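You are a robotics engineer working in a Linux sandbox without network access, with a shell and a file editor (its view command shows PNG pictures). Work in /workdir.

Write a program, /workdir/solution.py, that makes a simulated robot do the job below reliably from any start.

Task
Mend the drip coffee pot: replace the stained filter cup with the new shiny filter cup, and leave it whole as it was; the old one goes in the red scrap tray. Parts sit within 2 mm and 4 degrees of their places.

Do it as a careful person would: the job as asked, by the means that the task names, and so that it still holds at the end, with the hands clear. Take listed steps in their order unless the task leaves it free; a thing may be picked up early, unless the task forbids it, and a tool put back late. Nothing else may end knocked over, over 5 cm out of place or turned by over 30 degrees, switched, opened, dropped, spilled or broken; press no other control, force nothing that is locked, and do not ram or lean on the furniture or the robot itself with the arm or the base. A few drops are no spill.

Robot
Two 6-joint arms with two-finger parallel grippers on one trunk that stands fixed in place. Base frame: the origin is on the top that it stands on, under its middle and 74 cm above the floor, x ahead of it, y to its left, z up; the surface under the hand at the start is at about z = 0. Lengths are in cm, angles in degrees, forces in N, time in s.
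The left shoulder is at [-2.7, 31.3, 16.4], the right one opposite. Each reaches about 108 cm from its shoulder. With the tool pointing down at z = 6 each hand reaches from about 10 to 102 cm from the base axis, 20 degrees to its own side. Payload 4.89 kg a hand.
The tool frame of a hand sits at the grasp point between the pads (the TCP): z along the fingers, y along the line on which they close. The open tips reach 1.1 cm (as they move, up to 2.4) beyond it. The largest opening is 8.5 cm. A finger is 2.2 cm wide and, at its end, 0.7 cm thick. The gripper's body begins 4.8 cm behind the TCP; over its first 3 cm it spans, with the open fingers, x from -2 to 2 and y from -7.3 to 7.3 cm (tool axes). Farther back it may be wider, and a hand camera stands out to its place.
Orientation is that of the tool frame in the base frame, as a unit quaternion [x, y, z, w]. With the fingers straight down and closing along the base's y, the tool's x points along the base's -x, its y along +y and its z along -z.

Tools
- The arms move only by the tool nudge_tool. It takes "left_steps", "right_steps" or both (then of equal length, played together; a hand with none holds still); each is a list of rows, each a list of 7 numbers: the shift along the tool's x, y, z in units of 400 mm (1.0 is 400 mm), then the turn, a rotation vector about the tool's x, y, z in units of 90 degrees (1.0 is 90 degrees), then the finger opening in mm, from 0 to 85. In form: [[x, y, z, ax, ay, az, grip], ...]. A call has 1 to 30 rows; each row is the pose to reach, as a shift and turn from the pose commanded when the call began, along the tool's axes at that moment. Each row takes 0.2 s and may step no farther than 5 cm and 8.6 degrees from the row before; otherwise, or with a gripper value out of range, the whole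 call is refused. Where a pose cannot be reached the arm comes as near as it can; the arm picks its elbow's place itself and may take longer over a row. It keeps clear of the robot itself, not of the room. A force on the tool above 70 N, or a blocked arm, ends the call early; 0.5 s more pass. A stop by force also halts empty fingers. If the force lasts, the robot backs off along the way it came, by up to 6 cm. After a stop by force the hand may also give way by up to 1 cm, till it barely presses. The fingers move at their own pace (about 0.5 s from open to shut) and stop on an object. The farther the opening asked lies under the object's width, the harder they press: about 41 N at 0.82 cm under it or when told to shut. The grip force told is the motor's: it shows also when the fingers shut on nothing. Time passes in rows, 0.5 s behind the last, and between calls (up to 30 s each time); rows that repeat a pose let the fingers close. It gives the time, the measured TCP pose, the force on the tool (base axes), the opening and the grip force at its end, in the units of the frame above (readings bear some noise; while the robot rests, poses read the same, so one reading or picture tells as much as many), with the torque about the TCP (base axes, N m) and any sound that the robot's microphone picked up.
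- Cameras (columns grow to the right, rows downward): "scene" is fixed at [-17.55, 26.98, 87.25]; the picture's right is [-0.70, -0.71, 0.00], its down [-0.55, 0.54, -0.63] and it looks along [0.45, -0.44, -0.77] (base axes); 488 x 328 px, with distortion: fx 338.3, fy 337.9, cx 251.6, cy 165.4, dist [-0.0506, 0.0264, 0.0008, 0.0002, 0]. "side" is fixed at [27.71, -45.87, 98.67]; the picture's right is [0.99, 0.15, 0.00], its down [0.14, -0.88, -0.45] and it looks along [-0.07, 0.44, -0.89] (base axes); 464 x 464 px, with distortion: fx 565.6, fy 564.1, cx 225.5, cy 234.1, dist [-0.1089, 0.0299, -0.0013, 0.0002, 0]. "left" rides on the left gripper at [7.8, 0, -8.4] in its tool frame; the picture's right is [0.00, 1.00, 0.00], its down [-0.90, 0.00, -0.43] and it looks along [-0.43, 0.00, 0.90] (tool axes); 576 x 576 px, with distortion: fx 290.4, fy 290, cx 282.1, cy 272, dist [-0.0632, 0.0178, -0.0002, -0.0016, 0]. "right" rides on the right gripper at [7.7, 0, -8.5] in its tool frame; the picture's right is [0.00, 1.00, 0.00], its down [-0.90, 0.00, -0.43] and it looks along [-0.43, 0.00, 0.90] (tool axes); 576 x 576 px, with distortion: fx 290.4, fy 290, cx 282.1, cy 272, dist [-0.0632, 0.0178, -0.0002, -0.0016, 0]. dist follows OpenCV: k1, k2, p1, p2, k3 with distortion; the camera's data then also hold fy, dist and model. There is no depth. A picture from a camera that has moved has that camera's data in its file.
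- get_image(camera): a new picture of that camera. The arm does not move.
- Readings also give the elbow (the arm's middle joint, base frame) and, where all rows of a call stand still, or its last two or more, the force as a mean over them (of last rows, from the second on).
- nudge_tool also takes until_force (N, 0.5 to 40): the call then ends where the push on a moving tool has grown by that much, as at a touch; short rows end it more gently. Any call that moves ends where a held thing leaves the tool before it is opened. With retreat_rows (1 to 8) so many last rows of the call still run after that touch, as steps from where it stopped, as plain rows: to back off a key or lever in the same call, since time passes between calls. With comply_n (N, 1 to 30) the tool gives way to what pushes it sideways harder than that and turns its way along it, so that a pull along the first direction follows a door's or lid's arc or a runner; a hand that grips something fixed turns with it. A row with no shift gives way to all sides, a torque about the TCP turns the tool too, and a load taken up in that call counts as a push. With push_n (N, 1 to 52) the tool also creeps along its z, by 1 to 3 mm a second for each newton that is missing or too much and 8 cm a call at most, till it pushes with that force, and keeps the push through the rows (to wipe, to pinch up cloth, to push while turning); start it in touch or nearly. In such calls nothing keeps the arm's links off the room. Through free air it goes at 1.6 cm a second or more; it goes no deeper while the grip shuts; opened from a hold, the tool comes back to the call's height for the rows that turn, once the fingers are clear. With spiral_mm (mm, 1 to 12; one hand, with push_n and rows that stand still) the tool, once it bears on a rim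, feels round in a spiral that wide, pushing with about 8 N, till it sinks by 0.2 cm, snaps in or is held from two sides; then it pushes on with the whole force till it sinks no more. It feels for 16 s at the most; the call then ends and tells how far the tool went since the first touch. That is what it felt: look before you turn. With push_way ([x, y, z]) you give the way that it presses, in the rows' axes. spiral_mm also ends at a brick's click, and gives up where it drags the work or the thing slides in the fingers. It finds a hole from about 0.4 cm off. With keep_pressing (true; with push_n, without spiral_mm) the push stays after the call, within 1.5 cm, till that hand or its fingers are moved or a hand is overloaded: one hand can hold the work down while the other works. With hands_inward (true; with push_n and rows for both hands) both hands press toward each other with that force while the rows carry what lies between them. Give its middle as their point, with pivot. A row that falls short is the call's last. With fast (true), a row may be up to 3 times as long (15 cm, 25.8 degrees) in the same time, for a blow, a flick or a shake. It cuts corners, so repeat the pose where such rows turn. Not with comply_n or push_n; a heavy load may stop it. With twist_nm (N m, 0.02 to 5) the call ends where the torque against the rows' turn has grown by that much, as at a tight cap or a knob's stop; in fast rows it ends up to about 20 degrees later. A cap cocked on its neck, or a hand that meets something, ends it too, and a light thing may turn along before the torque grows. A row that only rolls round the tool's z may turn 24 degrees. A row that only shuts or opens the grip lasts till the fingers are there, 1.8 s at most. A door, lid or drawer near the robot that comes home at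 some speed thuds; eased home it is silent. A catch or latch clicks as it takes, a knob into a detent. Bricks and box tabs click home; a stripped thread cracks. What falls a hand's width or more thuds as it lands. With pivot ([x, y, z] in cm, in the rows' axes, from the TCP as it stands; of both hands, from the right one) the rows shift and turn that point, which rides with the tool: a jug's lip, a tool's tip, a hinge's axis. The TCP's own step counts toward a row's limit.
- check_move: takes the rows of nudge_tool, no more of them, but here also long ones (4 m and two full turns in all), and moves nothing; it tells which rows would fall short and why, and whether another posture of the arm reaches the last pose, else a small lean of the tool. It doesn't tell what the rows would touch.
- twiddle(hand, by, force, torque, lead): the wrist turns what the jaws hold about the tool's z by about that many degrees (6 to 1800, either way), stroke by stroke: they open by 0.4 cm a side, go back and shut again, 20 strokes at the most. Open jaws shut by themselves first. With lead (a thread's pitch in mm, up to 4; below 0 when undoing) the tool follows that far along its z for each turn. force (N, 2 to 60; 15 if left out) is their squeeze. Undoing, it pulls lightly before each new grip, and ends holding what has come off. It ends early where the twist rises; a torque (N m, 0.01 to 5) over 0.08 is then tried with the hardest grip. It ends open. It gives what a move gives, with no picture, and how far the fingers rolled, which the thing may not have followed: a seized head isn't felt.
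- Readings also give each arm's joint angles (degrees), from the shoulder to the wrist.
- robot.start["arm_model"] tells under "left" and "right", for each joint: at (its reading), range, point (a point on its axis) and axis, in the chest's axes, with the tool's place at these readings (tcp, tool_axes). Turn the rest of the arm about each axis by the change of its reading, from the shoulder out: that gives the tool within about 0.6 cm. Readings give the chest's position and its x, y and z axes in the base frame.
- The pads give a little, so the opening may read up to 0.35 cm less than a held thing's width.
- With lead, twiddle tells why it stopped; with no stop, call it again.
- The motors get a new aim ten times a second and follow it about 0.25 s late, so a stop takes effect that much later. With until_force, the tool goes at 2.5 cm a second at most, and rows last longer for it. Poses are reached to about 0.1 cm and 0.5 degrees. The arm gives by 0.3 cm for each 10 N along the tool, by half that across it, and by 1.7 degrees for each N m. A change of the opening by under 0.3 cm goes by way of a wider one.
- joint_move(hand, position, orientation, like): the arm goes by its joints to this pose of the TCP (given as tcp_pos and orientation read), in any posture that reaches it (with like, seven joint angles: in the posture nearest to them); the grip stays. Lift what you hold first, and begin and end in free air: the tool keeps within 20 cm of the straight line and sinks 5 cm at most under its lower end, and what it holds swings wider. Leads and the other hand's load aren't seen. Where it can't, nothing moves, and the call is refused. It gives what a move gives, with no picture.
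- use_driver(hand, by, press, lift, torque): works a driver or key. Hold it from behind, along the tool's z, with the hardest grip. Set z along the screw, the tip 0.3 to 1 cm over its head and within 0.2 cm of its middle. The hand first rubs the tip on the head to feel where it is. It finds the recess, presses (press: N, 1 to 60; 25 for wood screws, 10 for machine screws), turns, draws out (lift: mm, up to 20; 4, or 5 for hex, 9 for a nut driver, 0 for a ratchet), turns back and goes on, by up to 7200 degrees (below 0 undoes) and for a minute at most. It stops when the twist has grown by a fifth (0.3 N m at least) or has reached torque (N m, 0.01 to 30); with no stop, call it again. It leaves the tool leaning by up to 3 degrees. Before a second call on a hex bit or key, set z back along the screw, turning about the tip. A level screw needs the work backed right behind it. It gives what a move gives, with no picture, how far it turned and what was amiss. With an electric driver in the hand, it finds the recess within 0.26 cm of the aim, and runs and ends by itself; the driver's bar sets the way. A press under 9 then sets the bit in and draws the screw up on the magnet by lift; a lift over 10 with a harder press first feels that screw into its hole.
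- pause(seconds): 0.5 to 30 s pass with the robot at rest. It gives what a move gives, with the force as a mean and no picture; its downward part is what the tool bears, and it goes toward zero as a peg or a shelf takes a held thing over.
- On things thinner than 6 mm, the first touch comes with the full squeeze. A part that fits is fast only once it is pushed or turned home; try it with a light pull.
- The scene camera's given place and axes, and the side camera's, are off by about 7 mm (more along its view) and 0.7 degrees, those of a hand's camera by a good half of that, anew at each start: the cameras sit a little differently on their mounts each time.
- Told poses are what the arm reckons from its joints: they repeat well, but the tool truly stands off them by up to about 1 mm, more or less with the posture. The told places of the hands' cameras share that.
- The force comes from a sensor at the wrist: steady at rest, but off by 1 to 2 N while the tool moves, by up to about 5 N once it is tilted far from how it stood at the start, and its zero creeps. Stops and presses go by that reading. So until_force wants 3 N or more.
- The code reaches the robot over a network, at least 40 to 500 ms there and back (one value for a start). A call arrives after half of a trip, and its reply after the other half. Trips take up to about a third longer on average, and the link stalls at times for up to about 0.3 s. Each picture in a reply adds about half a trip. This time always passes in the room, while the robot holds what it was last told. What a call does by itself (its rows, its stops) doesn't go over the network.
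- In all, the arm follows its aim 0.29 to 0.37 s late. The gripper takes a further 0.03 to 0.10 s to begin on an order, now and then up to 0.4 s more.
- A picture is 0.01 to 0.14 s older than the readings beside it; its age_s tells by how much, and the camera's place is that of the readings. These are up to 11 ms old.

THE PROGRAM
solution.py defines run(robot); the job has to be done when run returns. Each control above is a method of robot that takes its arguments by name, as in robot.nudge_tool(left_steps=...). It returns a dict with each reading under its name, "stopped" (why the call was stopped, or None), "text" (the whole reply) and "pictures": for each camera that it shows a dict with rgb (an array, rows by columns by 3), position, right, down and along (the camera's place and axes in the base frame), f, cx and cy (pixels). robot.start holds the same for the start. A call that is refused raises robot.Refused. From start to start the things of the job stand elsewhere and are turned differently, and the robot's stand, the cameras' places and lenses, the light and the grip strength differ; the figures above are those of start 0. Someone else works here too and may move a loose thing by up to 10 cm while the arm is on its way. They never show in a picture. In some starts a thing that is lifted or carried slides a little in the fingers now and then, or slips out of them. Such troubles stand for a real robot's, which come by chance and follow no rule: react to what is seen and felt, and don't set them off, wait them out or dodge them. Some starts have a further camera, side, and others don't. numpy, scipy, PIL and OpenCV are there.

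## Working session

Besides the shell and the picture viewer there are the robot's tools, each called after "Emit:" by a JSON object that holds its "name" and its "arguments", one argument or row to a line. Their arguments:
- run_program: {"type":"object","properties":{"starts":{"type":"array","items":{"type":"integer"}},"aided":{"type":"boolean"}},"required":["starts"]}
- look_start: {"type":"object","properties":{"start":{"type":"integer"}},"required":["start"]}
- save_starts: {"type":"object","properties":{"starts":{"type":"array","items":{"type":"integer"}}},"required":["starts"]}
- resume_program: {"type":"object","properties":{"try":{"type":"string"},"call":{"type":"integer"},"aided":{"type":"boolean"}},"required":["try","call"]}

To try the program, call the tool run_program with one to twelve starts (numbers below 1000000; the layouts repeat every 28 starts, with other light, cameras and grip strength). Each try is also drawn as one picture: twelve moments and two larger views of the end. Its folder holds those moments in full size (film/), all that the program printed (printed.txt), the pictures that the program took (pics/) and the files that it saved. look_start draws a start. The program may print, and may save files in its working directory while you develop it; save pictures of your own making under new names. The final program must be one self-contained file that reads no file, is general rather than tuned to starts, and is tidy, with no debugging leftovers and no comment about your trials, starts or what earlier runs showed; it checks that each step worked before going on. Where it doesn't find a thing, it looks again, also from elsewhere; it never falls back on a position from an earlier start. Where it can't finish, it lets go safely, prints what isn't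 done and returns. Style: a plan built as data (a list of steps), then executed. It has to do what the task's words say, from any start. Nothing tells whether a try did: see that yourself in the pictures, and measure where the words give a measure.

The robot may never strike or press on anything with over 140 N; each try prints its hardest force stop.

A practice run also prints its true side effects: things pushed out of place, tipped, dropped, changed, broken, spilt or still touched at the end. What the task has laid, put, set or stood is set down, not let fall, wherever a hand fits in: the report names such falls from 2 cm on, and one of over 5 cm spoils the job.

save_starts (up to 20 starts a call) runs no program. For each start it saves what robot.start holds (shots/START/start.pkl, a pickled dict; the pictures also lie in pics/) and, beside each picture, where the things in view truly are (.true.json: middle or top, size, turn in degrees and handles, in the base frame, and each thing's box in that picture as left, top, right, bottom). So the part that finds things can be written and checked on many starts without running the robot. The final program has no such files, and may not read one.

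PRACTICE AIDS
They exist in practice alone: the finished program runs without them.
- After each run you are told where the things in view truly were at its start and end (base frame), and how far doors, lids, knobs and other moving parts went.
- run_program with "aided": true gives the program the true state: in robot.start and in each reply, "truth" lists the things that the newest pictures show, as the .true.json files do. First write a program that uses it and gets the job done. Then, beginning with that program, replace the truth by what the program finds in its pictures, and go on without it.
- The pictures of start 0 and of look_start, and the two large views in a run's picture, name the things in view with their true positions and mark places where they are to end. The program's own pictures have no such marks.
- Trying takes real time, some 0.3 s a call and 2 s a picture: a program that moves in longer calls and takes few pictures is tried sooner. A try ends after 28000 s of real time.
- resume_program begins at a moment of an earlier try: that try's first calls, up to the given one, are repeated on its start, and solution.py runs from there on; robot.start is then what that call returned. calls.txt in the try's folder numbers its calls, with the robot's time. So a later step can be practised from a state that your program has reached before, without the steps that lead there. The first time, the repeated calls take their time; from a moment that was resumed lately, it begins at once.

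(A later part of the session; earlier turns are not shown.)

```bash
cd /workdir && cat build.sh && wc -l src/*.py && cat src/c_job.py
```

```text
#!/bin/bash
cd /workdir; cat src/a_vision.py src/b_hand.py src/c_job.py > solution.py; cp solution.py dev/sol.py
[ "$1" = dev ] && cat src/z_hook.py >> solution.py
python -c "import ast;ast.parse(open('/workdir/solution.py').read())"; wc -l solution.py
  482 src/a_vision.py
  141 src/b_hand.py
  796 src/c_job.py
    5 src/x_blank.py
   25 src/x_drop.py
   35 src/x_tip.py
   66 src/z_hook.py
 1550 total

# ---------------------------------------------------------------------------------------------
# The job
# ---------------------------------------------------------------------------------------------

BOARD, TRAY, POT = 'board', 'tray', 'pot'
AS_FOUND = ['pot', 'stained cup', 'disc', 'dish', 'lid']
MENDED = ['pot', 'new cup', 'disc', 'dish', 'lid']
ATTEMPTS = 10
CERTAIN, SURE, FAIR, LIKELY = 0.6, 0.55, 0.38, 0.3      # grades of match scores
CAMERA_ASIDE = 7.0          # the hand stands this far aside when its camera is over a place
TRAVEL_HEIGHT = 38.0
WIDE_GRIP_YAW = -90         # wide-open fingers close across the board, clear of the pot's handle
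GRIP_LEAN, MOST_LEAN = 45, 61
RIGHTS_ITSELF = 62          # from up to this tilt a part settles back on its foot
LEANING_TILT, PROPPED_TILT = 18, 60     # of a part over the board's edge, and against the pot
TRUNK = [(0, 0, 11, 7), (0, 0, 100, 2)]     # as rows of (x, y, top, radius)
TRUNK_BERTH = 13.0          # nearer than this the trunk's foot comes between the camera and a part
LANE_HALF_WIDTH, LANE_FLARE = 12.0, 0.35    # the hand keeps to a lane along the board, off the leaflet
VANTAGES = [(2, 11, 32), (2, -11, 32), (3, 0, 33), (10, 0, 32), (-2, 0, 38)]
LEAN_DOUBT = 0.1            # a part is taken to lean only if that matches better by this much
NUDGES = [(0, 0, 0), (0, 0, 0), (0.08, 0, 0)]

Pose = namedtuple('Pose', 'score foot turn askew')


class Job:
    """What is known of the scene, and the steps that the plan is made of."""

    def __init__(self, robot):
        self.start = robot.start
        self.hands = {side: Hand(robot, side) for side in ('left', 'right')}
        self.hand = None
        self.board = self.tray = None
        self.background = []    # views from the first vantages, before anything was moved
        self.feet = {}          # where each part was last seen or put
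        self.turns = {}         # of the parts that aren't upright or fully seated
        self.strays = set()     # parts that have to be looked for
        self.misses = []        # (name, askew, foot) of poses that were taken for true but weren't
        self.tried = []         # (position, rotation) of the hand at parts that were askew
        self.stack = list(AS_FOUND)
        self.off_axis = dict.fromkeys(PARTS, np.zeros(3))   # of parts in the stack, from the pot
        self.hang = np.zeros(3)     # the held part's foot in the tool frame
        self.hang_turn = UPRIGHT    # and its turn, if it is held askew

    # --- What stands where ---

    def top(self, name):
        return self.feet[name][2] + PARTS[name].height

    def summit(self):
        """The part of the stack that stands out highest."""
        return max(self.stack, key=lambda name: PARTS[name].seat + PARTS[name].height)

    def seat(self, name):
        return self.feet['pot'] + PARTS[name].seat * UP

    def others(self, name):
        return {other: foot for other, foot in self.feet.items() if other not in (name, self.hand.load)}

    def floor_under(self, points):
        """The places on the board, the tray or the table below these points."""
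        z = np.select([self.board.depth(points) > 0, self.tray.depth(points) > 0], [BOARD_TOP, TRAY_FLOOR])
        return points * (1 - UP) + z[..., None] * UP

    def note(self, name, foot):
        """Record where a part is; beyond its play, a part of the stack takes the whole stack along."""
        if name not in self.stack:
            self.feet[name] = foot
            return
        if name in self.feet and apart(foot, self.feet[name]) < 0.3:
            self.off_axis[name] = limited(foot - self.feet['pot'], PARTS[name].play)
        self.feet['pot'] = at_height(foot - self.off_axis[name], BOARD_TOP)
        for member in self.stack:
            self.feet[member] = self.seat(member) + self.off_axis[member]

    def obstacles(self, name):
        """Everything but this part, as rows of (x, y, top, radius)."""
        rows = [[*(foot + ring.height * UP), ring.radius]
                for other, foot in self.others(name).items() for ring in PARTS[other].rings]
        pot = self.feet['pot'] + PARTS['pot'].height * UP
        rows.append([*pot, PARTS['pot'].radius])
        for side in (-1, 1):
            rows.append([*(pot + side * (SPOUT_REACH - 1.5) * self.board.axes()[0]), 1.5])
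        arms = [(*hand.base[:2], 25, 10) for hand in self.hands.values()]
        return np.array(rows + arms + TRUNK)

    def clear_height(self):
        """The grasp point's height at which the hand passes over everything, however its load has slid."""
        below = PARTS[self.hand.load].height + 0.7 if self.hand.load else 1.8
        return max(self.top(name) for name in self.others(None)) + FINGER_REACH + below

    def off_lane(self, points):
        """How far points lie outside the foot of the lane along the board."""
        return np.abs((points - self.board.centre) @ self.board.axes()[1]) - LANE_HALF_WIDTH

    def crowding(self, name, position, rotation, opening):
        """How much the hand in this pose lacks of a 1 cm gap to everything but this part."""
        shape, obstacles = hand_shape(opening), self.obstacles(name)
        centres, radii = position + rotation.apply(shape[:, :3]), shape[:, 3]
        beside = apart(centres[:, None], obstacles[:, :3]) - obstacles[:, 3]
        above = centres[:, 2:] - obstacles[:, 2]
        in_lane = LANE_FLARE * centres[:, 2] - self.off_lane(centres)
        over_floor = np.where(radii > 1, centres[:, 2] - self.floor_under(position)[2], np.inf)
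        gaps = np.min([np.maximum(beside, above).min(1), in_lane, over_floor], axis=0) - radii
        return np.linalg.norm(np.minimum(gaps - 1, 0))

    def free_yaw(self, name, foot):
        """The yaw within reach that leaves the hand most room round a part standing on the floor here."""
        part = PARTS[name]
        grasp, usual = foot + part.grip * UP, WIDE_GRIP_YAW if part is CUP and self.board.depth(foot) > 0 else 0
        yaws = sorted(range(-90, 91, 15), key=lambda yaw: (
            self.crowding(name, grasp, pointing_down(yaw), part.opening) + abs(yaw - usual) / 360))
        return next((yaw for yaw in yaws if self.hand.can_follow(self.route(grasp, yaw))), yaws[0])

    def gap(self, name, spots):
        """How much room a part would have round it at each of these spots."""
        obstacles = self.obstacles(name)
        return (apart(obstacles[:, :3], spots[..., None, :]) - obstacles[:, 3]).min(-1) - PARTS[name].radius

    def way_out(self, name):
        """The least shift that takes a part on the floor clear of what might overhang it."""
        shifts = grid(np.zeros(3), 4, 0.25).reshape(-1, 3)
        lack = np.maximum(0.5 - self.gap(name, self.feet[name] + shifts), 0)
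        return shifts[(apart(shifts, 0) + 10 * lack).argmin()]

    def parking_spots(self, name):
        """Free spots for a part: the roomiest of the board first, then of the table beyond its far end."""
        def roomiest(alongs, count):
            spots = [self.floor_under(self.board.point(a, b))
                     for a in alongs for b in np.linspace(-across, across, 41)]
            free = []
            for spot in sorted(spots, key=lambda spot: -self.gap(name, spot)):
                distinct = all(apart(spot, other) > 4 for other in free)
                if distinct and self.gap(name, spot) > 0.5 and apart(spot, 0) > TRUNK_BERTH:
                    free.append(spot)
            return free[:count]

        radius = PARTS[name].radius
        along, across = BOARD_SIZE / 2 - radius - [0.6, 0]
        far_end = np.sign((self.board.centre - self.tray.centre) @ self.board.axes()[0])
        beyond = far_end * (BOARD_SIZE[0] / 2 + radius + 1.5)
        return roomiest(along * np.array([-1, -0.6, 0.6, 1]), 4) + roomiest([beyond], 2)

    def in_tray(self, name):
        middle = self.feet[name] + self.turns.get(name, UPRIGHT).apply(PARTS[name].height / 2 * UP)
        return self.hand.load != name and self.tray.depth(middle) > 3.0

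    # --- Getting about and looking ---

    def route(self, goal, yaw):
        """Waypoints up, across and down to a pose."""
        hand, rotation = self.hand, pointing_down(yaw)
        cruise = max(hand.position[2], goal[2], self.clear_height())
        return [(at_height(hand.position, cruise), hand.rotation), (at_height(goal, cruise), rotation),
                (goal, rotation)]

    def travel(self, goal, yaw, **manner):
        self.hand.follow(self.route(goal, yaw), pace=2.5 if self.hand.load else 4.0, **manner)

    def held_foot(self):
        return self.hand.position + self.hand.rotation.apply(self.hang)

    def has_slid(self):
        return np.linalg.norm(self.hang - [0, 0, PARTS[self.hand.load].grip]) > 0.5

    def look(self):
        """A picture, with what the held part hides marked."""
        view = self.hand.look()
        if self.hand.load:
            rings = PARTS[self.hand.load].rings
            view.covers = [(self.held_foot() + ring.height * UP, ring.radius) for ring in rings]
        return view

    def views_round(self, centre, vantages):
        """Pictures from one vantage after another, for as long as they are wanted."""
        for offset in vantages:
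            self.travel(at_height(centre, 0) + offset, 0, exact=False)
            yield self.look()

    def look_down_on(self, foot, yaw):
        position = foot + CAMERA_ASIDE * heading(yaw)
        in_lane = min((max(self.off_lane(np.array([foot, position]))) + 5) / LANE_FLARE, TRAVEL_HEIGHT)
        self.travel(at_height(position, max(self.clear_height(), 16.0, in_lane)), yaw, exact=False)
        return self.look()

    def sight(self, name):
        """Measure an upright part's place from straight above; gives the view."""
        rings = PARTS[name].rings
        for _ in range(3):
            expected = self.feet[name]
            view = self.look_down_on(expected, 0 if name in self.stack else self.free_yaw(name, expected))
            foot, score = search(view, rings, expected, 2.0)
            if score < SURE:
                break
            self.note(name, fit([view], rings, foot)[0])
            if apart(foot, expected) < 1.5:
                return view
        raise Setback(f"the {name} isn't as it was left", name)

    def measure_hang(self, view):
        """Update where the held part sits in the fingers, along and across which it may have slid."""
        hand, part = self.hand, PARTS[self.hand.load]
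        covers, view.covers = view.covers, []
        depths = np.arange(part.grip - 0.5, part.height + FINGER_REACH, 0.08)
        hangs = np.array([(x, self.hang[1], z) for x, z in product(np.arange(-1.2, 1.2, 0.06), depths)])
        scores = match([view], part.rings, hand.position + hand.rotation.apply(hangs))
        slides = np.linalg.norm(hangs - self.hang, axis=1)
        best, unmoved = (scores - 0.1 * slides).argmax(), scores[slides < 0.25].max(initial=0)
        if scores[best] > LIKELY:
            slid = unmoved < min(FAIR, scores[best] - 0.2)
            if slid:
                self.hang = hangs[best]
            foot, _ = fit([view], part.rings, self.held_foot(), free_height=slid)
            seen = hand.rotation.inv().apply(foot - hand.position)
            self.hang += (seen - self.hang) * [1 if slid else 0.5, 1, 1]
        view.covers = covers

    # --- Parts that have strayed ---

    def poses_on_pot(self, name):
        """(shape, options, askew) families of poses for a part that is seated or cocked on the pot."""
        rings, seat = PARTS[name].rings, self.seat(name)
        yield rings, [(UPRIGHT, grid(seat, 12 if name in self.stack else 1, 0.4).reshape(-1, 3))], False
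        if name != 'pot':
            feet = np.concatenate([grid(seat + lift * UP, 1.6, 0.4) for lift in (0.3, 0.9, 1.5, 2.1)])
            turns = [tilted(tilt, bearing) for tilt, bearing in product((8, 22), range(0, 360, 30))]
            yield rings, [(turn, feet.reshape(-1, 3)) for turn in turns], True

    def poses_on_floor(self, name, views, area):
        """(shape, options, askew) families of poses for a part that stands, leans or lies in an area."""
        part, spots = PARTS[name], self.floor_under(area.reshape(-1, 3))
        if name != 'stained cup' and self.in_tray('stained cup'):
            spots = spots[self.tray.depth(spots) < -1]
        spots = busiest(views, spots + 2 * UP, 1500) - 2 * UP
        yield part.rings, [(UPRIGHT, spots)], False
        lying = [(part.body, tilt, 10) for tilt in (*part.rests, PROPPED_TILT)]
        for shape, tilt, step in [(part.rings, LEANING_TILT, 45)] + lying:
            turns = [tilted(tilt, bearing) for bearing in range(0, 360 if tilt < 180 else 1, step)]
            yield shape, [(turn, spots + at_height(turn.apply(-part.height / 2 * UP), part.body.drop(turn)))
                          for turn in turns], True

    def credit(self, name, pose):
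        """A pose's score, less a little for each setback that it has already led to."""
        return pose.score - 0.1 * sum(
            miss[:2] == (name, pose.askew) and np.linalg.norm(pose.foot - miss[2]) < 1.0 for miss in self.misses)

    def likeliest(self, name, poses):
        return max(poses, key=lambda pose: (pose.score >= FAIR, self.credit(name, pose)))

    def best_of(self, name, views, families):
        """The likeliest pose of a part in these families of poses."""
        part = PARTS[name]
        best = Pose(0.0, self.feet[name], UPRIGHT, False)
        for shape, options, askew in families:
            for score, foot, turn in best_poses(views, shape, options, askew):
                if shape is part.rings:
                    score = (2 * score + match(views, part.body, foot[None], turn)[0]) / 3 - LEAN_DOUBT * askew
                best = self.likeliest(name, [best, Pose(score, foot, turn, askew)])
            if self.credit(name, best) >= CERTAIN:
                break
        return best

    def bare_score(self, name, views):
        """How plainly the views show any other part of the stack, which this part would cover."""
        return max(match(views, PARTS[member].rings, grid(self.feet[member], 0.16, 0.08).reshape(-1, 3)).max()
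                   for member in self.stack if member != name)

    def explain(self, name, views, area):
        """The pose of a part that best explains what the other parts leave over in these views."""
        def erase(names):
            for view, other in product(views, names):
                view.erase(PARTS[other], self.feet[other])

        under = [member for member in self.stack if member != name]
< truncated lines 289-494 >
    def calibrate(self, views):
        names = ('lid', 'new cup')
        for half in (2.5, 0.5):
            sightings = []
            for name in names:
                rings = PARTS[name].rings
                found = [(view, *search(view, rings, self.feet[name], half)) for view in views]
                seen = [(view, fit([view], rings, foot)[0]) for view, foot, score in found if score > 0.45]
                if len(seen) < (4 if name == 'lid' else 1):
                    raise Setback(f'the {name} shows in too few pictures to calibrate the camera')
                sightings.append((rings, seen))
            mount, feet = solve_mount(sightings)
            for view in views:
                view.remount(mount)
            for name, foot in zip(names, feet):
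                self.note(name, at_height(foot, self.feet[name][2]))
        for (rings, seen), foot in zip(sightings, feet):
            if any(apart(fit([view], rings, foot)[0], foot) > 0.25 for view, _ in seen):
                raise Setback('the pictures disagree, so the camera is not calibrated')
        self.hand.mount = mount

    def locate_tray(self):
        """Measure the tray from close by; gives the view."""
        toward_board = limited(self.board.centre - self.tray.centre, 9)
        for view in self.views_round(self.tray.centre + toward_board, VANTAGES[2:] + VANTAGES[:2]):
            tray, share = find_tray(view, self.tray.centre, 25)
            if share > 0.85:
                self.tray = tray
                return view
        raise Setback("the tray can't be found")

    # --- Steps: moving parts ---

    def transfer(self, name, goal):
        """Take a part, put it at its goal and see that it is there."""
        while self.strays:
            self.find_again(min(self.strays))
        if goal == POT:
            self.complete_below(name)
        if goal == TRAY and self.in_tray(name):
            return
        if self.hand.load != name:
            (self.pick_askew if name in self.turns else self.pick)(name)
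        if name in self.turns:
            self.stand_up(name)
            raise Setback(f'the {name} was askew and has been set down afresh')
        {BOARD: self.put_on_board, TRAY: self.put_in_tray, POT: self.put_on_pot}[goal](name)

    def complete_below(self, name):
        """Seat the part that belongs under this one anew if it has come out of its place."""
        below = MENDED[MENDED.index(name) - 1]
        if below not in self.stack or below in self.turns:
            if self.hand.load not in (None, below):
                self.put_on_board(self.hand.load)
            self.transfer(below, POT)

    def pick(self, name):
        hand, part = self.hand, PARTS[name]
        guide = self.summit() if name in self.stack else name
        rings = PARTS[guide].rings
        above = self.sight(guide)
        yaw = 0 if name in self.stack else self.free_yaw(name, self.feet[name])
        self.travel(at_height(self.feet[guide], self.top(guide) + 4.2), yaw, opening=part.opening)
        close = self.look()
        here, nearby = (search(close, rings, self.feet[guide], half)[1] for half in (0.16, 0.8))
        if here < max(LIKELY, nearby - 0.1):
            raise Setback(f'the {guide} is no longer where it was seen', guide)
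        self.note(guide, fit([above, close], rings, self.feet[guide])[0])

        foot, on_pot = self.feet[name], name in self.stack
        grasp = foot + part.grip * UP
        if hand.go(grasp, yaw, pace=0.5, feel=True):
            raise Setback(f'the fingers met something on the way to the {name}', name)
        if on_pot and name == 'lid':
            # Closing on the way up keeps the lid from wedging the dish.
            hand.go(grasp + 1.2 * UP, yaw, pace=0.1, opening=0)
            depth = part.grip + 0.05
        else:
            hand.set_opening(0)
            depth = hand.position[2] - foot[2]
        if abs(hand.opening - part.width) > 0.35:
            raise Setback(f"the fingers didn't close on the {name}", name)
        hand.load = name
        self.hang = np.array([hand.rotation.inv().apply(at_height(foot - hand.position, 0))[0], 0, depth])
        if on_pot:
            self.stack.remove(name)
        else:
            grasp = grasp + self.way_out(name)
            hand.go(grasp + 0.3 * UP, yaw, pace=0.5)

        free = self.top(self.summit()) if on_pot else foot[2]
        hand.go(at_height(grasp, free + depth + 1.0), yaw, pace=0.5)
        if on_pot and name == 'lid':
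            self.leave_dish_behind(grasp)
        hand.go(at_height(grasp, self.clear_height()), yaw, pace=1.5)

    def leave_dish_behind(self, grasp):
        """See that the dish has stayed on the stained cup; shake it off the lid if it hasn't."""
        directions = np.array([heading(angle) for angle in range(155, 206, 2)])
        cup = self.feet['stained cup']
        rim, wall = cup + 2.85 * directions + 6.9 * UP, cup + 3.0 * directions + 5.0 * UP
        for _ in range(3):
            self.hand.go(grasp + 6 * UP, 0, pace=1.0)
            view = self.look()
            red, _, blue = sample(view.rgb, view.project(np.array([rim, wall]))).mean(1).T
            brownness = (red - blue) / (red + blue + 1)
            if brownness[0] < 0.7 * brownness[1]:
                return
            self.hand.go(grasp + 0.9 * UP, 0, pace=0.5, feel=True)
            self.hand.shake()

    def carry_over(self, spot, yaw):
        """Bring the held part's foot over a spot; gives a view of both."""
        offset = pointing_down(yaw).apply(self.hang)
        self.travel(at_height(spot - offset, self.clear_height()), yaw)
        view = self.look()
        self.measure_hang(view)
        return view

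    def lower(self, spot, yaw, careful_from):
        """Lower the held part to a touch; gives its foot's height over the spot, infinite without one."""
        goal = spot - pointing_down(yaw).apply(self.hang)
        lowest = at_height(goal, spot[2] + min(self.hang[2], PARTS[self.hand.load].grip) - 0.8)
        self.hand.go(at_height(goal, self.hand.position[2]), yaw)
        for aim, pace in ((goal + careful_from * UP, 0.5), (lowest, 0.15)):
            if self.hand.position[2] > aim[2] and self.hand.go(aim, yaw, pace=pace, feel=True):
                return self.hand.position[2] - goal[2]
        return math.inf

    def let_go(self):
        """Open the fingers and draw them straight up; gives a view of the part that they have left."""
        hand, release = self.hand, (self.hand.position, self.hand.rotation)
        name, hand.load = hand.load, None
        part, self.feet[name] = PARTS[name], self.held_foot()
        for opening in (part.opening, part.width + 0.35):
            if hand.position[2] > release[0][2] + 1:
                hand.follow([release], pace=0.5, feel=True)
            hand.set_opening(opening)
            hand.rise(self.top(self.summit() if name in self.stack else name) + 4.2, pace=1.0)
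            view = self.look()
            left, lifted = (search(view, part.rings, foot, 0.3)[1] for foot in (self.feet[name], self.held_foot()))
            if lifted < max(left, SURE):
                return view
        raise Setback(f'the {name} clings to the fingers', name)

    def set_down(self, name, spot, yaw, leeway):
        """Lower the held part and let it go, if it touches within this leeway of the spot's height."""
        height = self.lower(spot, yaw, careful_from=1.0)
        if abs(height) > leeway:
            raise Setback(f"the {name} didn't come to rest where it should")
        self.hang[2] += height
        view = self.let_go()
        self.feet[name] = spot
        if search(view, PARTS[name].rings, spot, 1.0)[1] < LIKELY:
            raise Setback(f"the {name} doesn't show where it was set down", name)

    def put_on_board(self, name):
        """Park the held part on the first free spot that is seen to be bare, or else on the barest."""
        radius, seen = PARTS[name].radius, []
        for spot in self.parking_spots(name):
            yaw = self.free_yaw(name, spot)
            view = self.carry_over(spot, yaw)
            points = grid(spot, radius, 0.15)
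            shown = (apart(points, spot) < radius) & view.unhidden(points) & (abs(self.board.depth(points)) > 0.8)
            edgy = np.linalg.norm(sample(view.edges, view.project(points)), axis=-1) > 0.8
            seen.append(((edgy & shown).sum() / max(shown.sum(), 1), spot, yaw))
            if seen[-1][0] <= 0.05:
                break
        if not seen:
            raise Setback(f'there is no free spot for the {name}')
        _, spot, yaw = min(seen, key=lambda option: option[0])
        self.set_down(name, spot, yaw, leeway=2.0)

    def put_in_tray(self, name):
        for _ in range(2):
            spot = self.tray.centre + limited(self.board.centre - self.tray.centre, 0.5)
            view = self.carry_over(spot, 0)
            points = grid(spot, 4.0, 0.25)
            shown = (apart(points, spot) < 4.0) & view.unhidden(points)
            if (is_red(sample(view.rgb, view.project(points))) & shown).sum() >= 0.9 * shown.sum():
                break
            self.locate_tray()
        self.set_down(name, spot, 0, leeway=0.6)
        view = self.locate_tray()
        foot, score = search(view, CUP.rings, self.tray.centre, 3.0)
        if score < LIKELY or self.tray.depth(foot) < 3.0:
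            raise Setback(f"the {name} isn't standing in the tray", name)

    def put_on_pot(self, name):
        for nudge in NUDGES:
            if self.insert(name, np.array(nudge)):
                self.stack.append(name)
                close = self.let_go()
                self.note(name, self.feet[name])
                return self.inspect(name, close)
            if self.has_slid():
                break
        self.put_on_board(name)
        raise Setback(f'the {name} has been set down for a fresh grip')

    def insert(self, name, nudge):
        """Lower the held part into the stack; True once it rests at the height of its seat."""
        mouth = self.summit()
        self.sight(mouth)
        seat = self.seat(name) + self.off_axis[mouth] / 2 + nudge
        view = self.carry_over(seat, 0)
        if self.has_slid():
            return False
        if name != 'lid':   # which hides too much of what lies below it
            foot, score = search(view, PARTS[mouth].rings, self.feet[mouth], 1.0)
            if score > SURE and apart(foot, self.feet[mouth]) > 0.5:
                return False
        if -0.6 < self.lower(seat, 0, careful_from=self.top(mouth) - seat[2] + 0.5) < 0.3:
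            return True
        self.hand.rise(self.clear_height(), pace=0.5)
        return False

    def inspect(self, name, close):
        """See that a part on the pot sits level and fully home."""
        rings, seat = PARTS[name].rings, self.seat(name)
        above = self.look_down_on(seat, 0)
        foot, score = search(above, rings, seat, 1.0)
        if score < LIKELY:
            raise Setback(f"the {name} doesn't show in its place", name)
        if name == self.summit():
            if score < self.bare_score(name, [above]):
                raise Setback(f'the pot shows without the {name}', name)
            raised, turn = fit([close, above], rings, foot, free_height=True, free_tilt=True)
            if raised[2] - seat[2] > 0.35 or tilt_of(turn) > 4:
                raise Setback(f"the {name} doesn't sit level in its place", name)
            self.note(name, fit([above], rings, foot)[0])

    # --- Steps: finishing ---

    def take_note(self, setback):
        """Mark the part that a setback has put in doubt."""
        name = setback.stray
        if isinstance(setback, Slip):
            self.feet[name] = self.held_foot()
        elif name:
            self.misses.append((name, name in self.turns, self.feet[name]))
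        if name:
            self.strays.add(name)

    def recover(self):
        """After a setback: open empty fingers, draw the hand straight up and let it point down again."""
        hand = self.hand
        if hand is None or not self.feet:
            return
        if not hand.load and hand.asked_opening == 0:
            hand.set_opening(min(hand.opening + 1.0, FULLY_OPEN))
        hand.rise(self.clear_height(), pace=1.0, exact=False)
        if not hand.load and lean_of(hand.rotation) > 3:
            hand.rise(self.clear_height() + 5, pace=1.0, exact=False)
            hand.go(at_height(self.board.centre, hand.position[2]), 0, exact=False)

    def withdraw(self):
        """Set down whatever is still held, if need be right where it is, and take the hand well clear."""
        if self.hand is None:
            return
        name = self.hand.load
        if name:
            try:
                (self.stand_up if name in self.turns else self.put_on_board)(name)
            except Setback:
                if self.hand.load:
                    self.hand.follow([(at_height(self.hand.position, 0), self.hand.rotation)], pace=0.5, feel=True)
                    self.let_go()
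        self.hand.rise(TRAVEL_HEIGHT, opening=FULLY_OPEN, exact=False)


Step = namedtuple('Step', 'description action arguments', defaults=[()])

PLAN = [
    Step('find the tray and choose a hand', Job.choose_hand),
    Step('find the board', Job.locate_board),
    Step('move the other arm out of the way', Job.stow_idle_arm),
    Step('find the pot and the new cup', Job.locate_parts),
    Step('take off the lid', Job.transfer, ('lid', BOARD)),
    Step('take off the spreader dish', Job.transfer, ('dish', BOARD)),
    Step('take out the press disc', Job.transfer, ('disc', BOARD)),
    Step('measure the tray', Job.locate_tray),
    Step('put the stained cup in the tray', Job.transfer, ('stained cup', TRAY)),
    Step('fit the new cup', Job.transfer, ('new cup', POT)),
    Step('put the press disc back', Job.transfer, ('disc', POT)),
    Step('put the spreader dish back', Job.transfer, ('dish', POT)),
    Step('put the lid back', Job.transfer, ('lid', POT)),
    Step('take the hand clear', Job.withdraw),
]


def attempt(robot, job, step):
    """Try a step until it works, a few times at most; tells whether it did."""
    for number in range(ATTEMPTS):
        try:
            if number:
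                job.recover()
            step.action(job, *step.arguments)
            return True
        except (Setback, robot.Refused) as trouble:
            print(f'{step.description}: {trouble}')
            if isinstance(trouble, Setback):
                job.take_note(trouble)
    return False


def run(robot):
    job = Job(robot)
    for index, step in enumerate(PLAN):
        if not attempt(robot, job, step):
            attempt(robot, job, Step('draw back', Job.recover))
            attempt(robot, job, PLAN[-1])
            print('Not done: ' + '; '.join(left.description for left in PLAN[index:-1]))
            return
    print('Done: the pot is whole with the new cup, and the stained cup is in the tray.')
```

```bash
cd /workdir && cat src/a_vision.py
```

```text
"""Mend a drip coffee pot: exchange its stained filter cup for the new one.

The pot carries, from the bottom up, a filter cup, a press disc, a spreader dish and a lid. All are
round, so each is found by matching the circular edges of its shape in the hand camera's pictures.
Lengths are in cm and angles in degrees; a part's "foot" is the middle of its underside.
"""
import math
from collections import namedtuple
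from itertools import product

import cv2
import numpy as np
from scipy.optimize import least_squares
from scipy.spatial.transform import Rotation

# ---------------------------------------------------------------------------------------------
# The things of the job
# ---------------------------------------------------------------------------------------------

UP = np.array([0.0, 0.0, 1.0])
UPRIGHT = Rotation.identity()

ALL_ROUND, NEAR_SIDE, FAR_SIDE = 0, 1, -1
Ring = namedtuple('Ring', 'radius height side', defaults=[ALL_ROUND])
Band = namedtuple('Band', 'radius bottom top')


def circles(radii, heights, density):
    """Points round some circles about the z axis, their outward directions and their circle's index."""
    counts = [int(density * (0.5 + radius / 6)) for radius in radii]
    angles = np.concatenate([(np.arange(count) + 0.5) * 2 * np.pi / count for count in counts])
    index = np.repeat(np.arange(len(counts)), counts)
    outward = np.stack([np.cos(angles), np.sin(angles), 0 * angles], -1)
    return np.array(radii)[index, None] * outward + np.array(heights)[index, None] * UP, outward, index


class Rings(list):
    """A part seen from above: the circular edges that show clearly."""

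    def edges(self, eyes, density):
        """Edge points, their directions and whether each eye sees them, all in the part's frame."""
        radii, heights, sides = np.array(self, float).T
        points, outward, index = circles(radii, heights, density)
        sight = eyes[:, None] - points
        facing = (sight * outward).sum(-1) / sight[..., 2]
        side = sides[index]
        seen = np.select([side == NEAR_SIDE, side == FAR_SIDE], [facing > -0.3, facing < 0.02], True)
        for ring in self:
            rise = ring.height - heights[index]
            across = apart(points + sight * (rise / sight[..., 2])[..., None], 0) - ring.radius
            seen &= (rise <= 0.01) | np.where(ring.radius >= radii[index], across < -0.2, across > 0.2)
        return np.broadcast_to(points, sight.shape), np.cross(UP, outward), seen


class Body(list):
    """A part seen from any side: cylinders round one axis."""

    def edges(self, eyes, density):
        """Edge points, their directions and whether each eye sees them, all in the part's frame."""
        tall = [band for band in self if band.top - band.bottom > 0.5]
        rims = [(band.radius, (band.bottom + band.top) / 2) for band in self if band not in tall]
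        rims += [(band.radius, end) for band in tall if band.radius > 0.5 for end in (band.bottom, band.top)]
        on_rims, outward, _ = circles(*zip(*rims), density)
        radii, heights = np.array([(side * band.radius, height) for band in tall for side in (-1, 1)
                                   for height in np.arange(band.bottom + 0.2, band.top, 12 / density)]).T
        sideways = np.cross(UP, eyes) / apart(eyes, 0)[:, None]
        on_flanks = sideways[:, None] * radii[:, None] + heights[:, None] * UP
        points = np.hstack([np.broadcast_to(on_rims, (len(eyes), *on_rims.shape)), on_flanks])
        directions = np.vstack([np.cross(UP, outward), np.tile(UP, (len(radii), 1))])

        (x, y, z), (dx, dy, dz) = np.moveaxis(points, -1, 0), np.moveaxis(eyes[:, None] - points, -1, 0)
        nearest = -(x * dx + y * dy) / (dx * dx + dy * dy + 1e-9)
        seen = np.ones(x.shape, bool)
        for band in self:
            ends = [np.maximum((end - z) / (dz + 1e-9), 0) for end in (band.bottom + 0.05, band.top - 0.05)]
            at = np.clip(nearest, np.minimum(*ends), np.maximum(*ends))
            seen &= (ends[0] == ends[1]) | (np.hypot(x + at * dx, y + at * dy) > band.radius - 0.05)
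        return points, directions, seen

    def drop(self, turn):
        """How far the part reaches below its foot when it is turned so."""
        upward = turn.apply(UP)[2]
        return max(band.radius * math.sqrt(max(0, 1 - upward ** 2)) - end * upward
                   for band in self for end in (band.bottom, band.top))


Part = namedtuple('Part', [
    'rings', 'body', 'radius', 'height',
    'seat',     # height of its foot over the pot's foot when it is in place
    'play',     # how far it can sit from the pot's axis
    'grip',     # height of the grasp point over its foot
    'width',    # finger opening when it is held
    'opening',  # finger opening on the way to and from it
    'rests',    # tilts at which it can lie when it has tipped over
    'waist',    # height over its foot at which it is gripped across when it has tipped over
], defaults=[0, 0, None, None, None, (), None])

CUP = Part(Rings([Ring(3.005, 6.8), Ring(2.685, 6.8), Ring(2.675, 0.43), Ring(3.81, 1.82)]),
           Body([Band(3.1, 0, 1.55), Band(3.8, 1.55, 1.82), Band(3.0, 1.82, 6.8)]),
           radius=3.8, height=6.8, seat=5.2, play=0.08,
           grip=4.5, width=6.0, opening=8.5, rests=(99, 180), waist=4.3)
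PARTS = {
    'pot': Part(Rings([Ring(3.52, 6.85), Ring(3.275, 6.65)]), Body([Band(4.3, 0, 6.8)]),
                radius=4.3, height=6.8),
    'stained cup': CUP,
    'new cup': CUP,
    'disc': Part(Rings([Ring(2.63, 0.29), Ring(0.69, 4.8, FAR_SIDE)]),
                 Body([Band(2.63, 0, 0.3), Band(0.22, 0.3, 3.7), Band(0.69, 3.7, 5.0)]),
                 radius=2.6, height=5.0, seat=5.6, play=0.15,
                 grip=5.5, width=1.4, opening=2.3, rests=(113,), waist=0.15),
    'dish': Part(Rings([Ring(3.105, 1.4), Ring(2.42, 1.4), Ring(0.637, 2.54, FAR_SIDE)]),
                 Body([Band(2.6, 0, 1.15), Band(3.1, 1.15, 1.4), Band(0.64, 1.6, 2.6)]),
                 radius=3.1, height=2.6, seat=10.8, play=0.15,
                 grip=3.3, width=1.28, opening=2.0, rests=(154,), waist=1.3),
    'lid': Part(Rings([Ring(3.5, 0.33, NEAR_SIDE), Ring(0.88, 4.36, FAR_SIDE)]),
                Body([Band(3.45, 0, 1.35), Band(0.9, 3.15, 4.5)]),
                radius=3.5, height=4.5, seat=11.4, play=0.25,
                grip=5.3, width=1.8, opening=2.8, rests=(130,), waist=0.7),
}
SPOUT_REACH = 7.7
BOARD_SIZE, BOARD_TOP = np.array([33.0, 16.0]), 0.8
TRAY_SIZE, TRAY_FLOOR, TRAY_RIM = np.array([12.5, 12.5]), 0.4, 2.8


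def heading(angle):
    return np.array([math.cos(math.radians(angle)), math.sin(math.radians(angle)), 0.0])


def bearing_of(direction):
    return math.degrees(math.atan2(direction[1], direction[0]))


def at_height(point, z):
    return np.array([point[0], point[1], z], float)


def apart(a, b):
    """Horizontal distance."""
    return np.linalg.norm((np.asarray(a) - b)[..., :2], axis=-1)


def limited(shift, length):
    """The horizontal part of a shift, cut to at most this length."""
    shift = at_height(shift, 0)
    return shift * min(1.0, length / max(np.linalg.norm(shift), 1e-9))


class Rectangle(namedtuple('Rectangle', 'centre yaw size')):
    """The board or the tray; its centre lies on the face that things stand on."""

    def axes(self):
        return np.array([heading(self.yaw), heading(self.yaw + 90)])

    def point(self, along, across):
        return self.centre + np.array([along, across]) @ self.axes()

    def depth(self, points):
        """How far points lie inside the outline; negative outside."""
        return (self.size / 2 - np.abs((points - self.centre) @ self.axes().T)).min(-1)


# ---------------------------------------------------------------------------------------------
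# Pictures
# ---------------------------------------------------------------------------------------------

class View:
    """A picture, its camera's model and the pose of the hand that took it."""

    def __init__(self, picture, mount=np.zeros(6), hand=None):
        self.picture = picture
        self.rgb = np.ascontiguousarray(picture['rgb'])
        self.matrix = np.array([[picture['f'], 0, picture['cx']],
                                [0, picture.get('fy', picture['f']), picture['cy']], [0, 0, 1.0]])
        self.dist = np.array(picture.get('dist', [0] * 5), float)
        self.hand = hand    # (position, rotation, opening)
        self.covers = []    # (centre, radius) of level discs that hide what lies behind them
        self.remount(mount)
        self.tone = cv2.GaussianBlur(np.sqrt(self.rgb.astype(np.float32) + 8), (0, 0), 0.7)
        self.edges = edge_field(self.tone)
        self.erased = np.zeros(self.rgb.shape[:2], np.float32)

    def remount(self, mount):
        """Correct the camera's told place by a shift and a turn in its own axes."""
        told = np.array([self.picture[key] for key in ('right', 'down', 'along')], float).T
        self.axes = told @ Rotation.from_rotvec(mount[3:], degrees=True).as_matrix()
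        self.eye = np.array(self.picture['position'], float) + told @ mount[:3]

    def project(self, points):
        local = (points - self.eye) @ self.axes
        depth = np.maximum(local[..., 2], 1e-3)
        x, y = local[..., 0] / depth, local[..., 1] / depth
        r2 = np.minimum(x * x + y * y, 4.0)
        k1, k2, p1, p2, k3 = self.dist
        scale = 1 + r2 * (k1 + r2 * (k2 + r2 * k3))
        u = x * scale + 2 * p1 * x * y + p2 * (r2 + 2 * x * x)
        v = y * scale + p1 * (r2 + 2 * y * y) + 2 * p2 * x * y
        return np.stack([u, v], -1) * np.diag(self.matrix)[:2] + self.matrix[:2, 2]

    def in_frame(self, pixels, margin):
        size = np.array(self.rgb.shape[1::-1])
        return ((pixels > margin) & (pixels < size - 1 - margin)).all(-1)

    def unhidden(self, points):
        """Which points are hidden neither by the fingers nor by one of the covers."""
        clear = np.ones(points.shape[:-1], bool)
        if self.hand is not None:
            position, rotation, opening = self.hand
            local = (points - position) @ rotation.as_matrix()
            sight = (self.eye - position) @ rotation.as_matrix() - local
            for face in (1.25, -1.25):
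                cross = local + sight * ((face - local[..., 0]) / sight[..., 0])[..., None]
                between = (np.abs(cross[..., 1]) < opening / 2 - 0.15) & (cross[..., 2] > -3.5)
                clear &= (local[..., 0] > face) | (cross[..., 2] > 2.55) | between
        for centre, radius in self.covers:
            share = (centre[2] - points[..., 2]) / (self.eye[2] - points[..., 2])
            cross = points + (self.eye - points) * share[..., None]
            clear &= (share <= 0) | (apart(cross, centre) > radius + 0.2)
        return clear

    def silhouette(self, part, foot):
        """The pixels that an upright part takes up."""
        mask = np.zeros(self.rgb.shape[:2], np.uint8)
        for band in part.body:
            rims, _, _ = circles([band.radius + 0.3] * 2, [band.bottom, band.top + 0.2], 32)
            pixels = np.clip(self.project(foot + rims), -999, 9999).astype(np.int32)
            cv2.fillConvexPoly(mask, cv2.convexHull(pixels), 1)
        return mask > 0

    def erase(self, part, foot):
        """Wipe out the edges of an upright part that is accounted for."""
        mask = self.silhouette(part, foot)
        self.edges[mask], self.erased[mask] = 0, 1

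    def keep_changes(self, earlier):
        """Wipe out the edges of the background, as an earlier view from the same place shows it."""
        floor = grid(at_height(self.eye, BOARD_TOP), 15, 15)[::2, ::2].reshape(-1, 3)
        warp = cv2.getPerspectiveTransform(*(view.project(floor).astype(np.float32) for view in (earlier, self)))
        then, unknown = (cv2.warpPerspective(image, warp, self.rgb.shape[1::-1], borderMode=cv2.BORDER_REPLICATE)
                         for image in (earlier.tone, earlier.erased))
        now, then = (cv2.GaussianBlur(tone, (0, 0), 1.2) for tone in (self.tone, then))
        then *= np.median(now / then, axis=(0, 1))
        near, wide = np.ones((3, 3), np.uint8), np.ones((7, 7), np.uint8)
        change = np.maximum(now - cv2.dilate(then, near), cv2.erode(then, near) - now).max(-1)
        changed = cv2.morphologyEx(np.uint8((change > 0.35) | (unknown > 0)), cv2.MORPH_OPEN, near)
        self.edges[cv2.dilate(changed, wide) == 0] = 0


def edge_field(tone):
    """Edge direction per pixel as (cos, sin) of the doubled angle, fading to 0 where there is none."""
    smooth = cv2.GaussianBlur(tone, (0, 0), 0.7)
    gx = cv2.Sobel(smooth, cv2.CV_32F, 1, 0, scale=1 / 8)
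    gy = cv2.Sobel(smooth, cv2.CV_32F, 0, 1, scale=1 / 8)
    energy = (gx * gx + gy * gy).mean(2) + 0.12 ** 2
    return np.dstack([(gx * gx - gy * gy).mean(2), (2 * gx * gy).mean(2)]) / energy[..., None]


def sample(image, pixels):
    pixels = np.clip(pixels, -9, 9999).astype(np.float32)
    return cv2.remap(image, pixels[..., 0], pixels[..., 1], cv2.INTER_LINEAR)


def grid(centre, half, step):
    """A level square of points; x grows with the column and y with the row."""
    span = np.arange(-round(half / step), round(half / step) + 1) * step
    x, y = np.meshgrid(span, span)
    return centre + np.dstack([x, y, 0 * x])


# ---------------------------------------------------------------------------------------------
# Finding the tray and the board
# ---------------------------------------------------------------------------------------------

def is_red(colours):
    r, g, b = np.moveaxis(colours.astype(float), -1, 0)
    return (r > 1.55 * g) & (r > 1.4 * b) & (r > 50) & (g - b < 0.25 * (r - g) + 5)


def find_tray(view, near, half):
    """The largest red patch of about the tray's size, and the share of the tray that it fills."""
    step = 0.3
    points = grid(at_height(near, TRAY_RIM / 2), half, step)
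    red = is_red(sample(view.rgb, view.project(points))).astype(np.uint8)
    red = cv2.morphologyEx(red, cv2.MORPH_CLOSE, np.ones((3, 3), np.uint8))
    best, best_share = None, 0.0
    for contour in cv2.findContours(red, cv2.RETR_EXTERNAL, cv2.CHAIN_APPROX_SIMPLE)[0]:
        (column, row), sides, yaw = cv2.minAreaRect(contour)
        share = cv2.contourArea(cv2.convexHull(contour)) * step ** 2 / TRAY_SIZE.prod()
        if share > best_share and max(sides) * step < 1.5 * TRAY_SIZE.max():
            centre = points[0, 0] + step * np.array([column, row, 0])
            best, best_share = Rectangle(at_height(centre, TRAY_FLOOR), yaw, TRAY_SIZE), share
    return best, best_share


def find_board(view, near, half):
    """The board's outline as it best fits the picture's edges, and the share of it that shows."""
    step = 0.3
    points = grid(at_height(near, BOARD_TOP), half + BOARD_SIZE[0] / 2, step)
    pixels = view.project(points)
    edges = edge_field(sample(view.tone, pixels)) * view.in_frame(pixels, 8)[..., None]
    edges = edges.astype(np.float32)
    offsets = grid(np.zeros(3), np.linalg.norm(BOARD_SIZE) / 2 + 1, step)
    best, best_score = None, -1.0
    for yaw in np.arange(0, 180, 1.5):
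        board = Rectangle(np.zeros(3), yaw, BOARD_SIZE)
        inside = BOARD_SIZE / 2 - np.abs(offsets @ board.axes().T)
        line = np.exp(-0.5 * (inside.min(-1) / 0.3) ** 2)
        kernel = (line * np.sign(inside[..., 1] - inside[..., 0]) / line.sum()).astype(np.float32)
        along = edges @ heading(2 * yaw)[:2].astype(np.float32)
        scores = cv2.filter2D(along, -1, kernel, borderType=cv2.BORDER_CONSTANT)
        if scores.max() > best_score:
            centre = points.reshape(-1, 3)[scores.argmax()]
            best, best_score = Rectangle(centre, yaw, BOARD_SIZE), float(scores.max())
    return best, best_score


# ---------------------------------------------------------------------------------------------
# Finding round parts
# ---------------------------------------------------------------------------------------------

Edges = namedtuple('Edges', 'points pixels normals weights')


def outline(view, shape, feet, turn, density):
    """For each foot: the shape's edge points in its own frame, their pixels, normals and visibility."""
    axes = turn.as_matrix()
    points, directions, seen = shape.edges((view.eye - feet) @ axes, density)
    placed = feet[:, None] + points @ axes.T
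    pixels = view.project(placed)
    tangents = view.project(placed + 0.01 * directions @ axes.T) - pixels
    normals = np.stack([tangents[..., 1], -tangents[..., 0]], -1)
    normals /= np.linalg.norm(normals, axis=-1, keepdims=True) + 1e-9
    return points, pixels, normals, seen & view.unhidden(placed)


def match(views, shape, feet, turn=UPRIGHT, rough=False):
    """For each foot, how well the pictures' edges run along the part's outline (at most 1)."""
    fields = [cv2.GaussianBlur(view.edges, (0, 0), 1.8) if rough else view.edges for view in views]
    density, scores = 12 if rough else 32, []
    for first in range(0, len(feet), 500):
        total = count = 0
        for view, field in zip(views, fields):
            _, pixels, normals, seen = outline(view, shape, feet[first:first + 500], turn, density)
            edges = sample(field, pixels)
            nx, ny = normals[..., 0], normals[..., 1]
            agreement = edges[..., 0] * (nx * nx - ny * ny) + edges[..., 1] * 2 * nx * ny
            total += (agreement * seen).sum(-1)
            count += ((1 - 0.6 * sample(view.erased, pixels)) * seen).sum(-1)
        scores.append(total / np.maximum(count, 0.4 * density * len(views)))
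    return np.concatenate(scores)


def search(view, rings, near, half, away_from=None):
    """The best foot of an upright part within a square round a place, and its score."""
    step = 0.004 * max(view.eye[2] - near[2], 20)
    feet = grid(near, half, step).reshape(-1, 3)
    if away_from is not None:
        feet = feet[apart(feet, away_from) > 6]
    scores = match([view], rings, feet)
    return feet[scores.argmax()], float(scores.max())


def trace(view, rings, foot, turn, reach):
    """The picture's edge points that lie within reach (pixels) of the part's outline."""
    points, pixels, normals, seen = (rows[0] for rows in outline(view, rings, foot[None], turn, 96))
    seen &= view.in_frame(pixels, reach + 3)
    points, pixels, normals = points[seen], pixels[seen], normals[seen]
    if not len(points):
        return Edges(points, pixels, normals, np.zeros(0))
    offsets = np.arange(-reach - 1, reach + 1.01, 0.25)
    lines = pixels[:, None] + offsets[:, None] * normals[:, None]
    tangents = np.stack([-normals[:, 1], normals[:, 0]], -1)[:, None]
    profile = np.mean([sample(view.tone, lines + k * tangents) for k in (-1, 0, 1)], axis=0) ** 2
    slope = np.sqrt(((profile[:, 4:] - profile[:, :-4]) ** 2).mean(-1))
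    before, here, after = slope[:, :-2], slope[:, 1:-1], slope[:, 2:]
    contrast = here ** 2 / (4 * profile[:, 3:-3].mean(-1))
    strength = (here >= before) * (here > after) * contrast / (contrast + 0.2 ** 2)
    offsets = offsets[3:-3]
    best = np.arange(len(points)), (strength * np.exp(-(offsets / reach) ** 2)).argmax(1)
    bend = np.minimum(before[best] - 2 * here[best] + after[best], -1e-6)
    shift = offsets[best[1]] + 0.25 * np.clip(0.5 * (before[best] - after[best]) / bend, -1, 1)
    return Edges(points, pixels + shift[:, None] * normals, normals, strength[best])


def misfit(view, edges, foot, turn=UPRIGHT):
    """Weighted distances (pixels) of traced edges from the outline of a part in this pose."""
    pixels = view.project(foot + edges.points @ turn.as_matrix().T)
    return np.sqrt(edges.weights) * ((pixels - edges.pixels) * edges.normals).sum(-1)


def softened(residuals):
    """Residuals scaled so that stray edges count little."""
    return np.sign(residuals) * 0.5 * np.sqrt(np.log1p((residuals / 0.5) ** 2))


def fit(views, rings, foot, turn=UPRIGHT, free_height=False, free_tilt=False):
    """Refine a part's foot and turn so that its outline lies on the edges in all the views."""
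    give = np.array([9, 9, 1 if free_height else 0.01] + [20 if free_tilt else 0.01] * 2)

    def pose(change):
        return foot + change[:3], turn * Rotation.from_rotvec([*change[3:], 0], degrees=True)

    def residuals(change, traces):
        distances = [misfit(view, edges, *pose(change)) for view, edges in zip(views, traces)]
        return np.r_[softened(np.concatenate(distances)), change / give]

    change = np.zeros(5)
    for reach in (3.5, 2.5, 2.0):
        traces = [trace(view, rings, *pose(change), reach) for view in views]
        change = least_squares(residuals, change, x_scale=[0.1, 0.1, 0.1, 1, 1], max_nfev=15,
                               args=(traces,)).x
    return pose(change)


def tilt_of(turn):
    return math.degrees(math.acos(np.clip(turn.apply(UP)[2], -1, 1)))


def tilted(tilt, bearing):
    """The turn that tips the vertical over toward a bearing."""
    return Rotation.from_rotvec(tilt * heading(bearing + 90), degrees=True)


def busiest(views, points, count):
    """So many of the points, at most, round which the pictures show most edges."""
    busy = 0
    for view in views:
        strong = (np.linalg.norm(view.edges, axis=-1) > 0.5).astype(np.float32)
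        busy += np.sqrt(sample(cv2.GaussianBlur(strong, (0, 0), 10), view.project(points[:, None]))[:, 0])
    best = np.argsort(-busy)[:count]
    return points[best[busy[best] >= busy.max() / 4]]


def best_poses(views, shape, options, askew, count=6):
    """The best few of many poses, refined, as (score, foot, turn).

    options: (turn, feet) pairs; their height and tilt are refined too if they are askew.
    """
    rough = []
    for turn, feet in options:
        scores = match(views, shape, feet, turn, rough=True)
        rough += [(scores[index], feet[index], turn) for index in np.argsort(-scores)[:10]]
    rough.sort(key=lambda pose: -pose[0])
    picked = []
    for _, foot, turn in rough:
        if len(picked) < count and all(np.linalg.norm(foot - other) > 1.0 for other, _ in picked):
            picked.append((foot, turn))
    poses = []
    for foot, turn in picked:
        feet = grid(foot, 0.75, 0.15).reshape(-1, 3)
        foot = feet[match(views, shape, feet, turn).argmax()]
        foot, turn = fit(views, shape, foot, turn, free_height=askew, free_tilt=askew)
        poses.append((float(match(views, shape, foot[None], turn)[0]), foot, turn))
    return poses


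def solve_mount(sightings):
    """The hand camera's mount correction under which all sightings of each part agree.

    sightings: for each part (rings, [(view, foot as seen in that view), ...]).
    Gives the correction and each part's foot.
    """
    traces = [[(view, trace(view, rings, foot, UPRIGHT, 2.0)) for view, foot in seen]
              for rings, seen in sightings]
    guess = np.array([np.mean([foot for _, foot in seen], axis=0) for _, seen in sightings])

    def residuals(unknowns, weigh):
        mount, shifts = unknowns[:6], unknowns[6:].reshape(-1, 3)
        terms = [mount / 0.4, shifts[:, 2] / 0.03]
        for foot, part_traces in zip(guess + shifts, traces):
            for view, edges in part_traces:
                view.remount(mount)
                terms.append(0.4 * weigh(misfit(view, edges, foot)))
        return np.concatenate(terms)

    unknowns = np.zeros(6 + guess.size)
    for weigh in (lambda distances: distances / 2, softened):
        unknowns = least_squares(residuals, unknowns, args=(weigh,)).x
    for part_traces in traces:
        for view, _ in part_traces:
            view.remount(unknowns[:6])
    return unknowns[:6], guess + unknowns[6:].reshape(-1, 3)
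```

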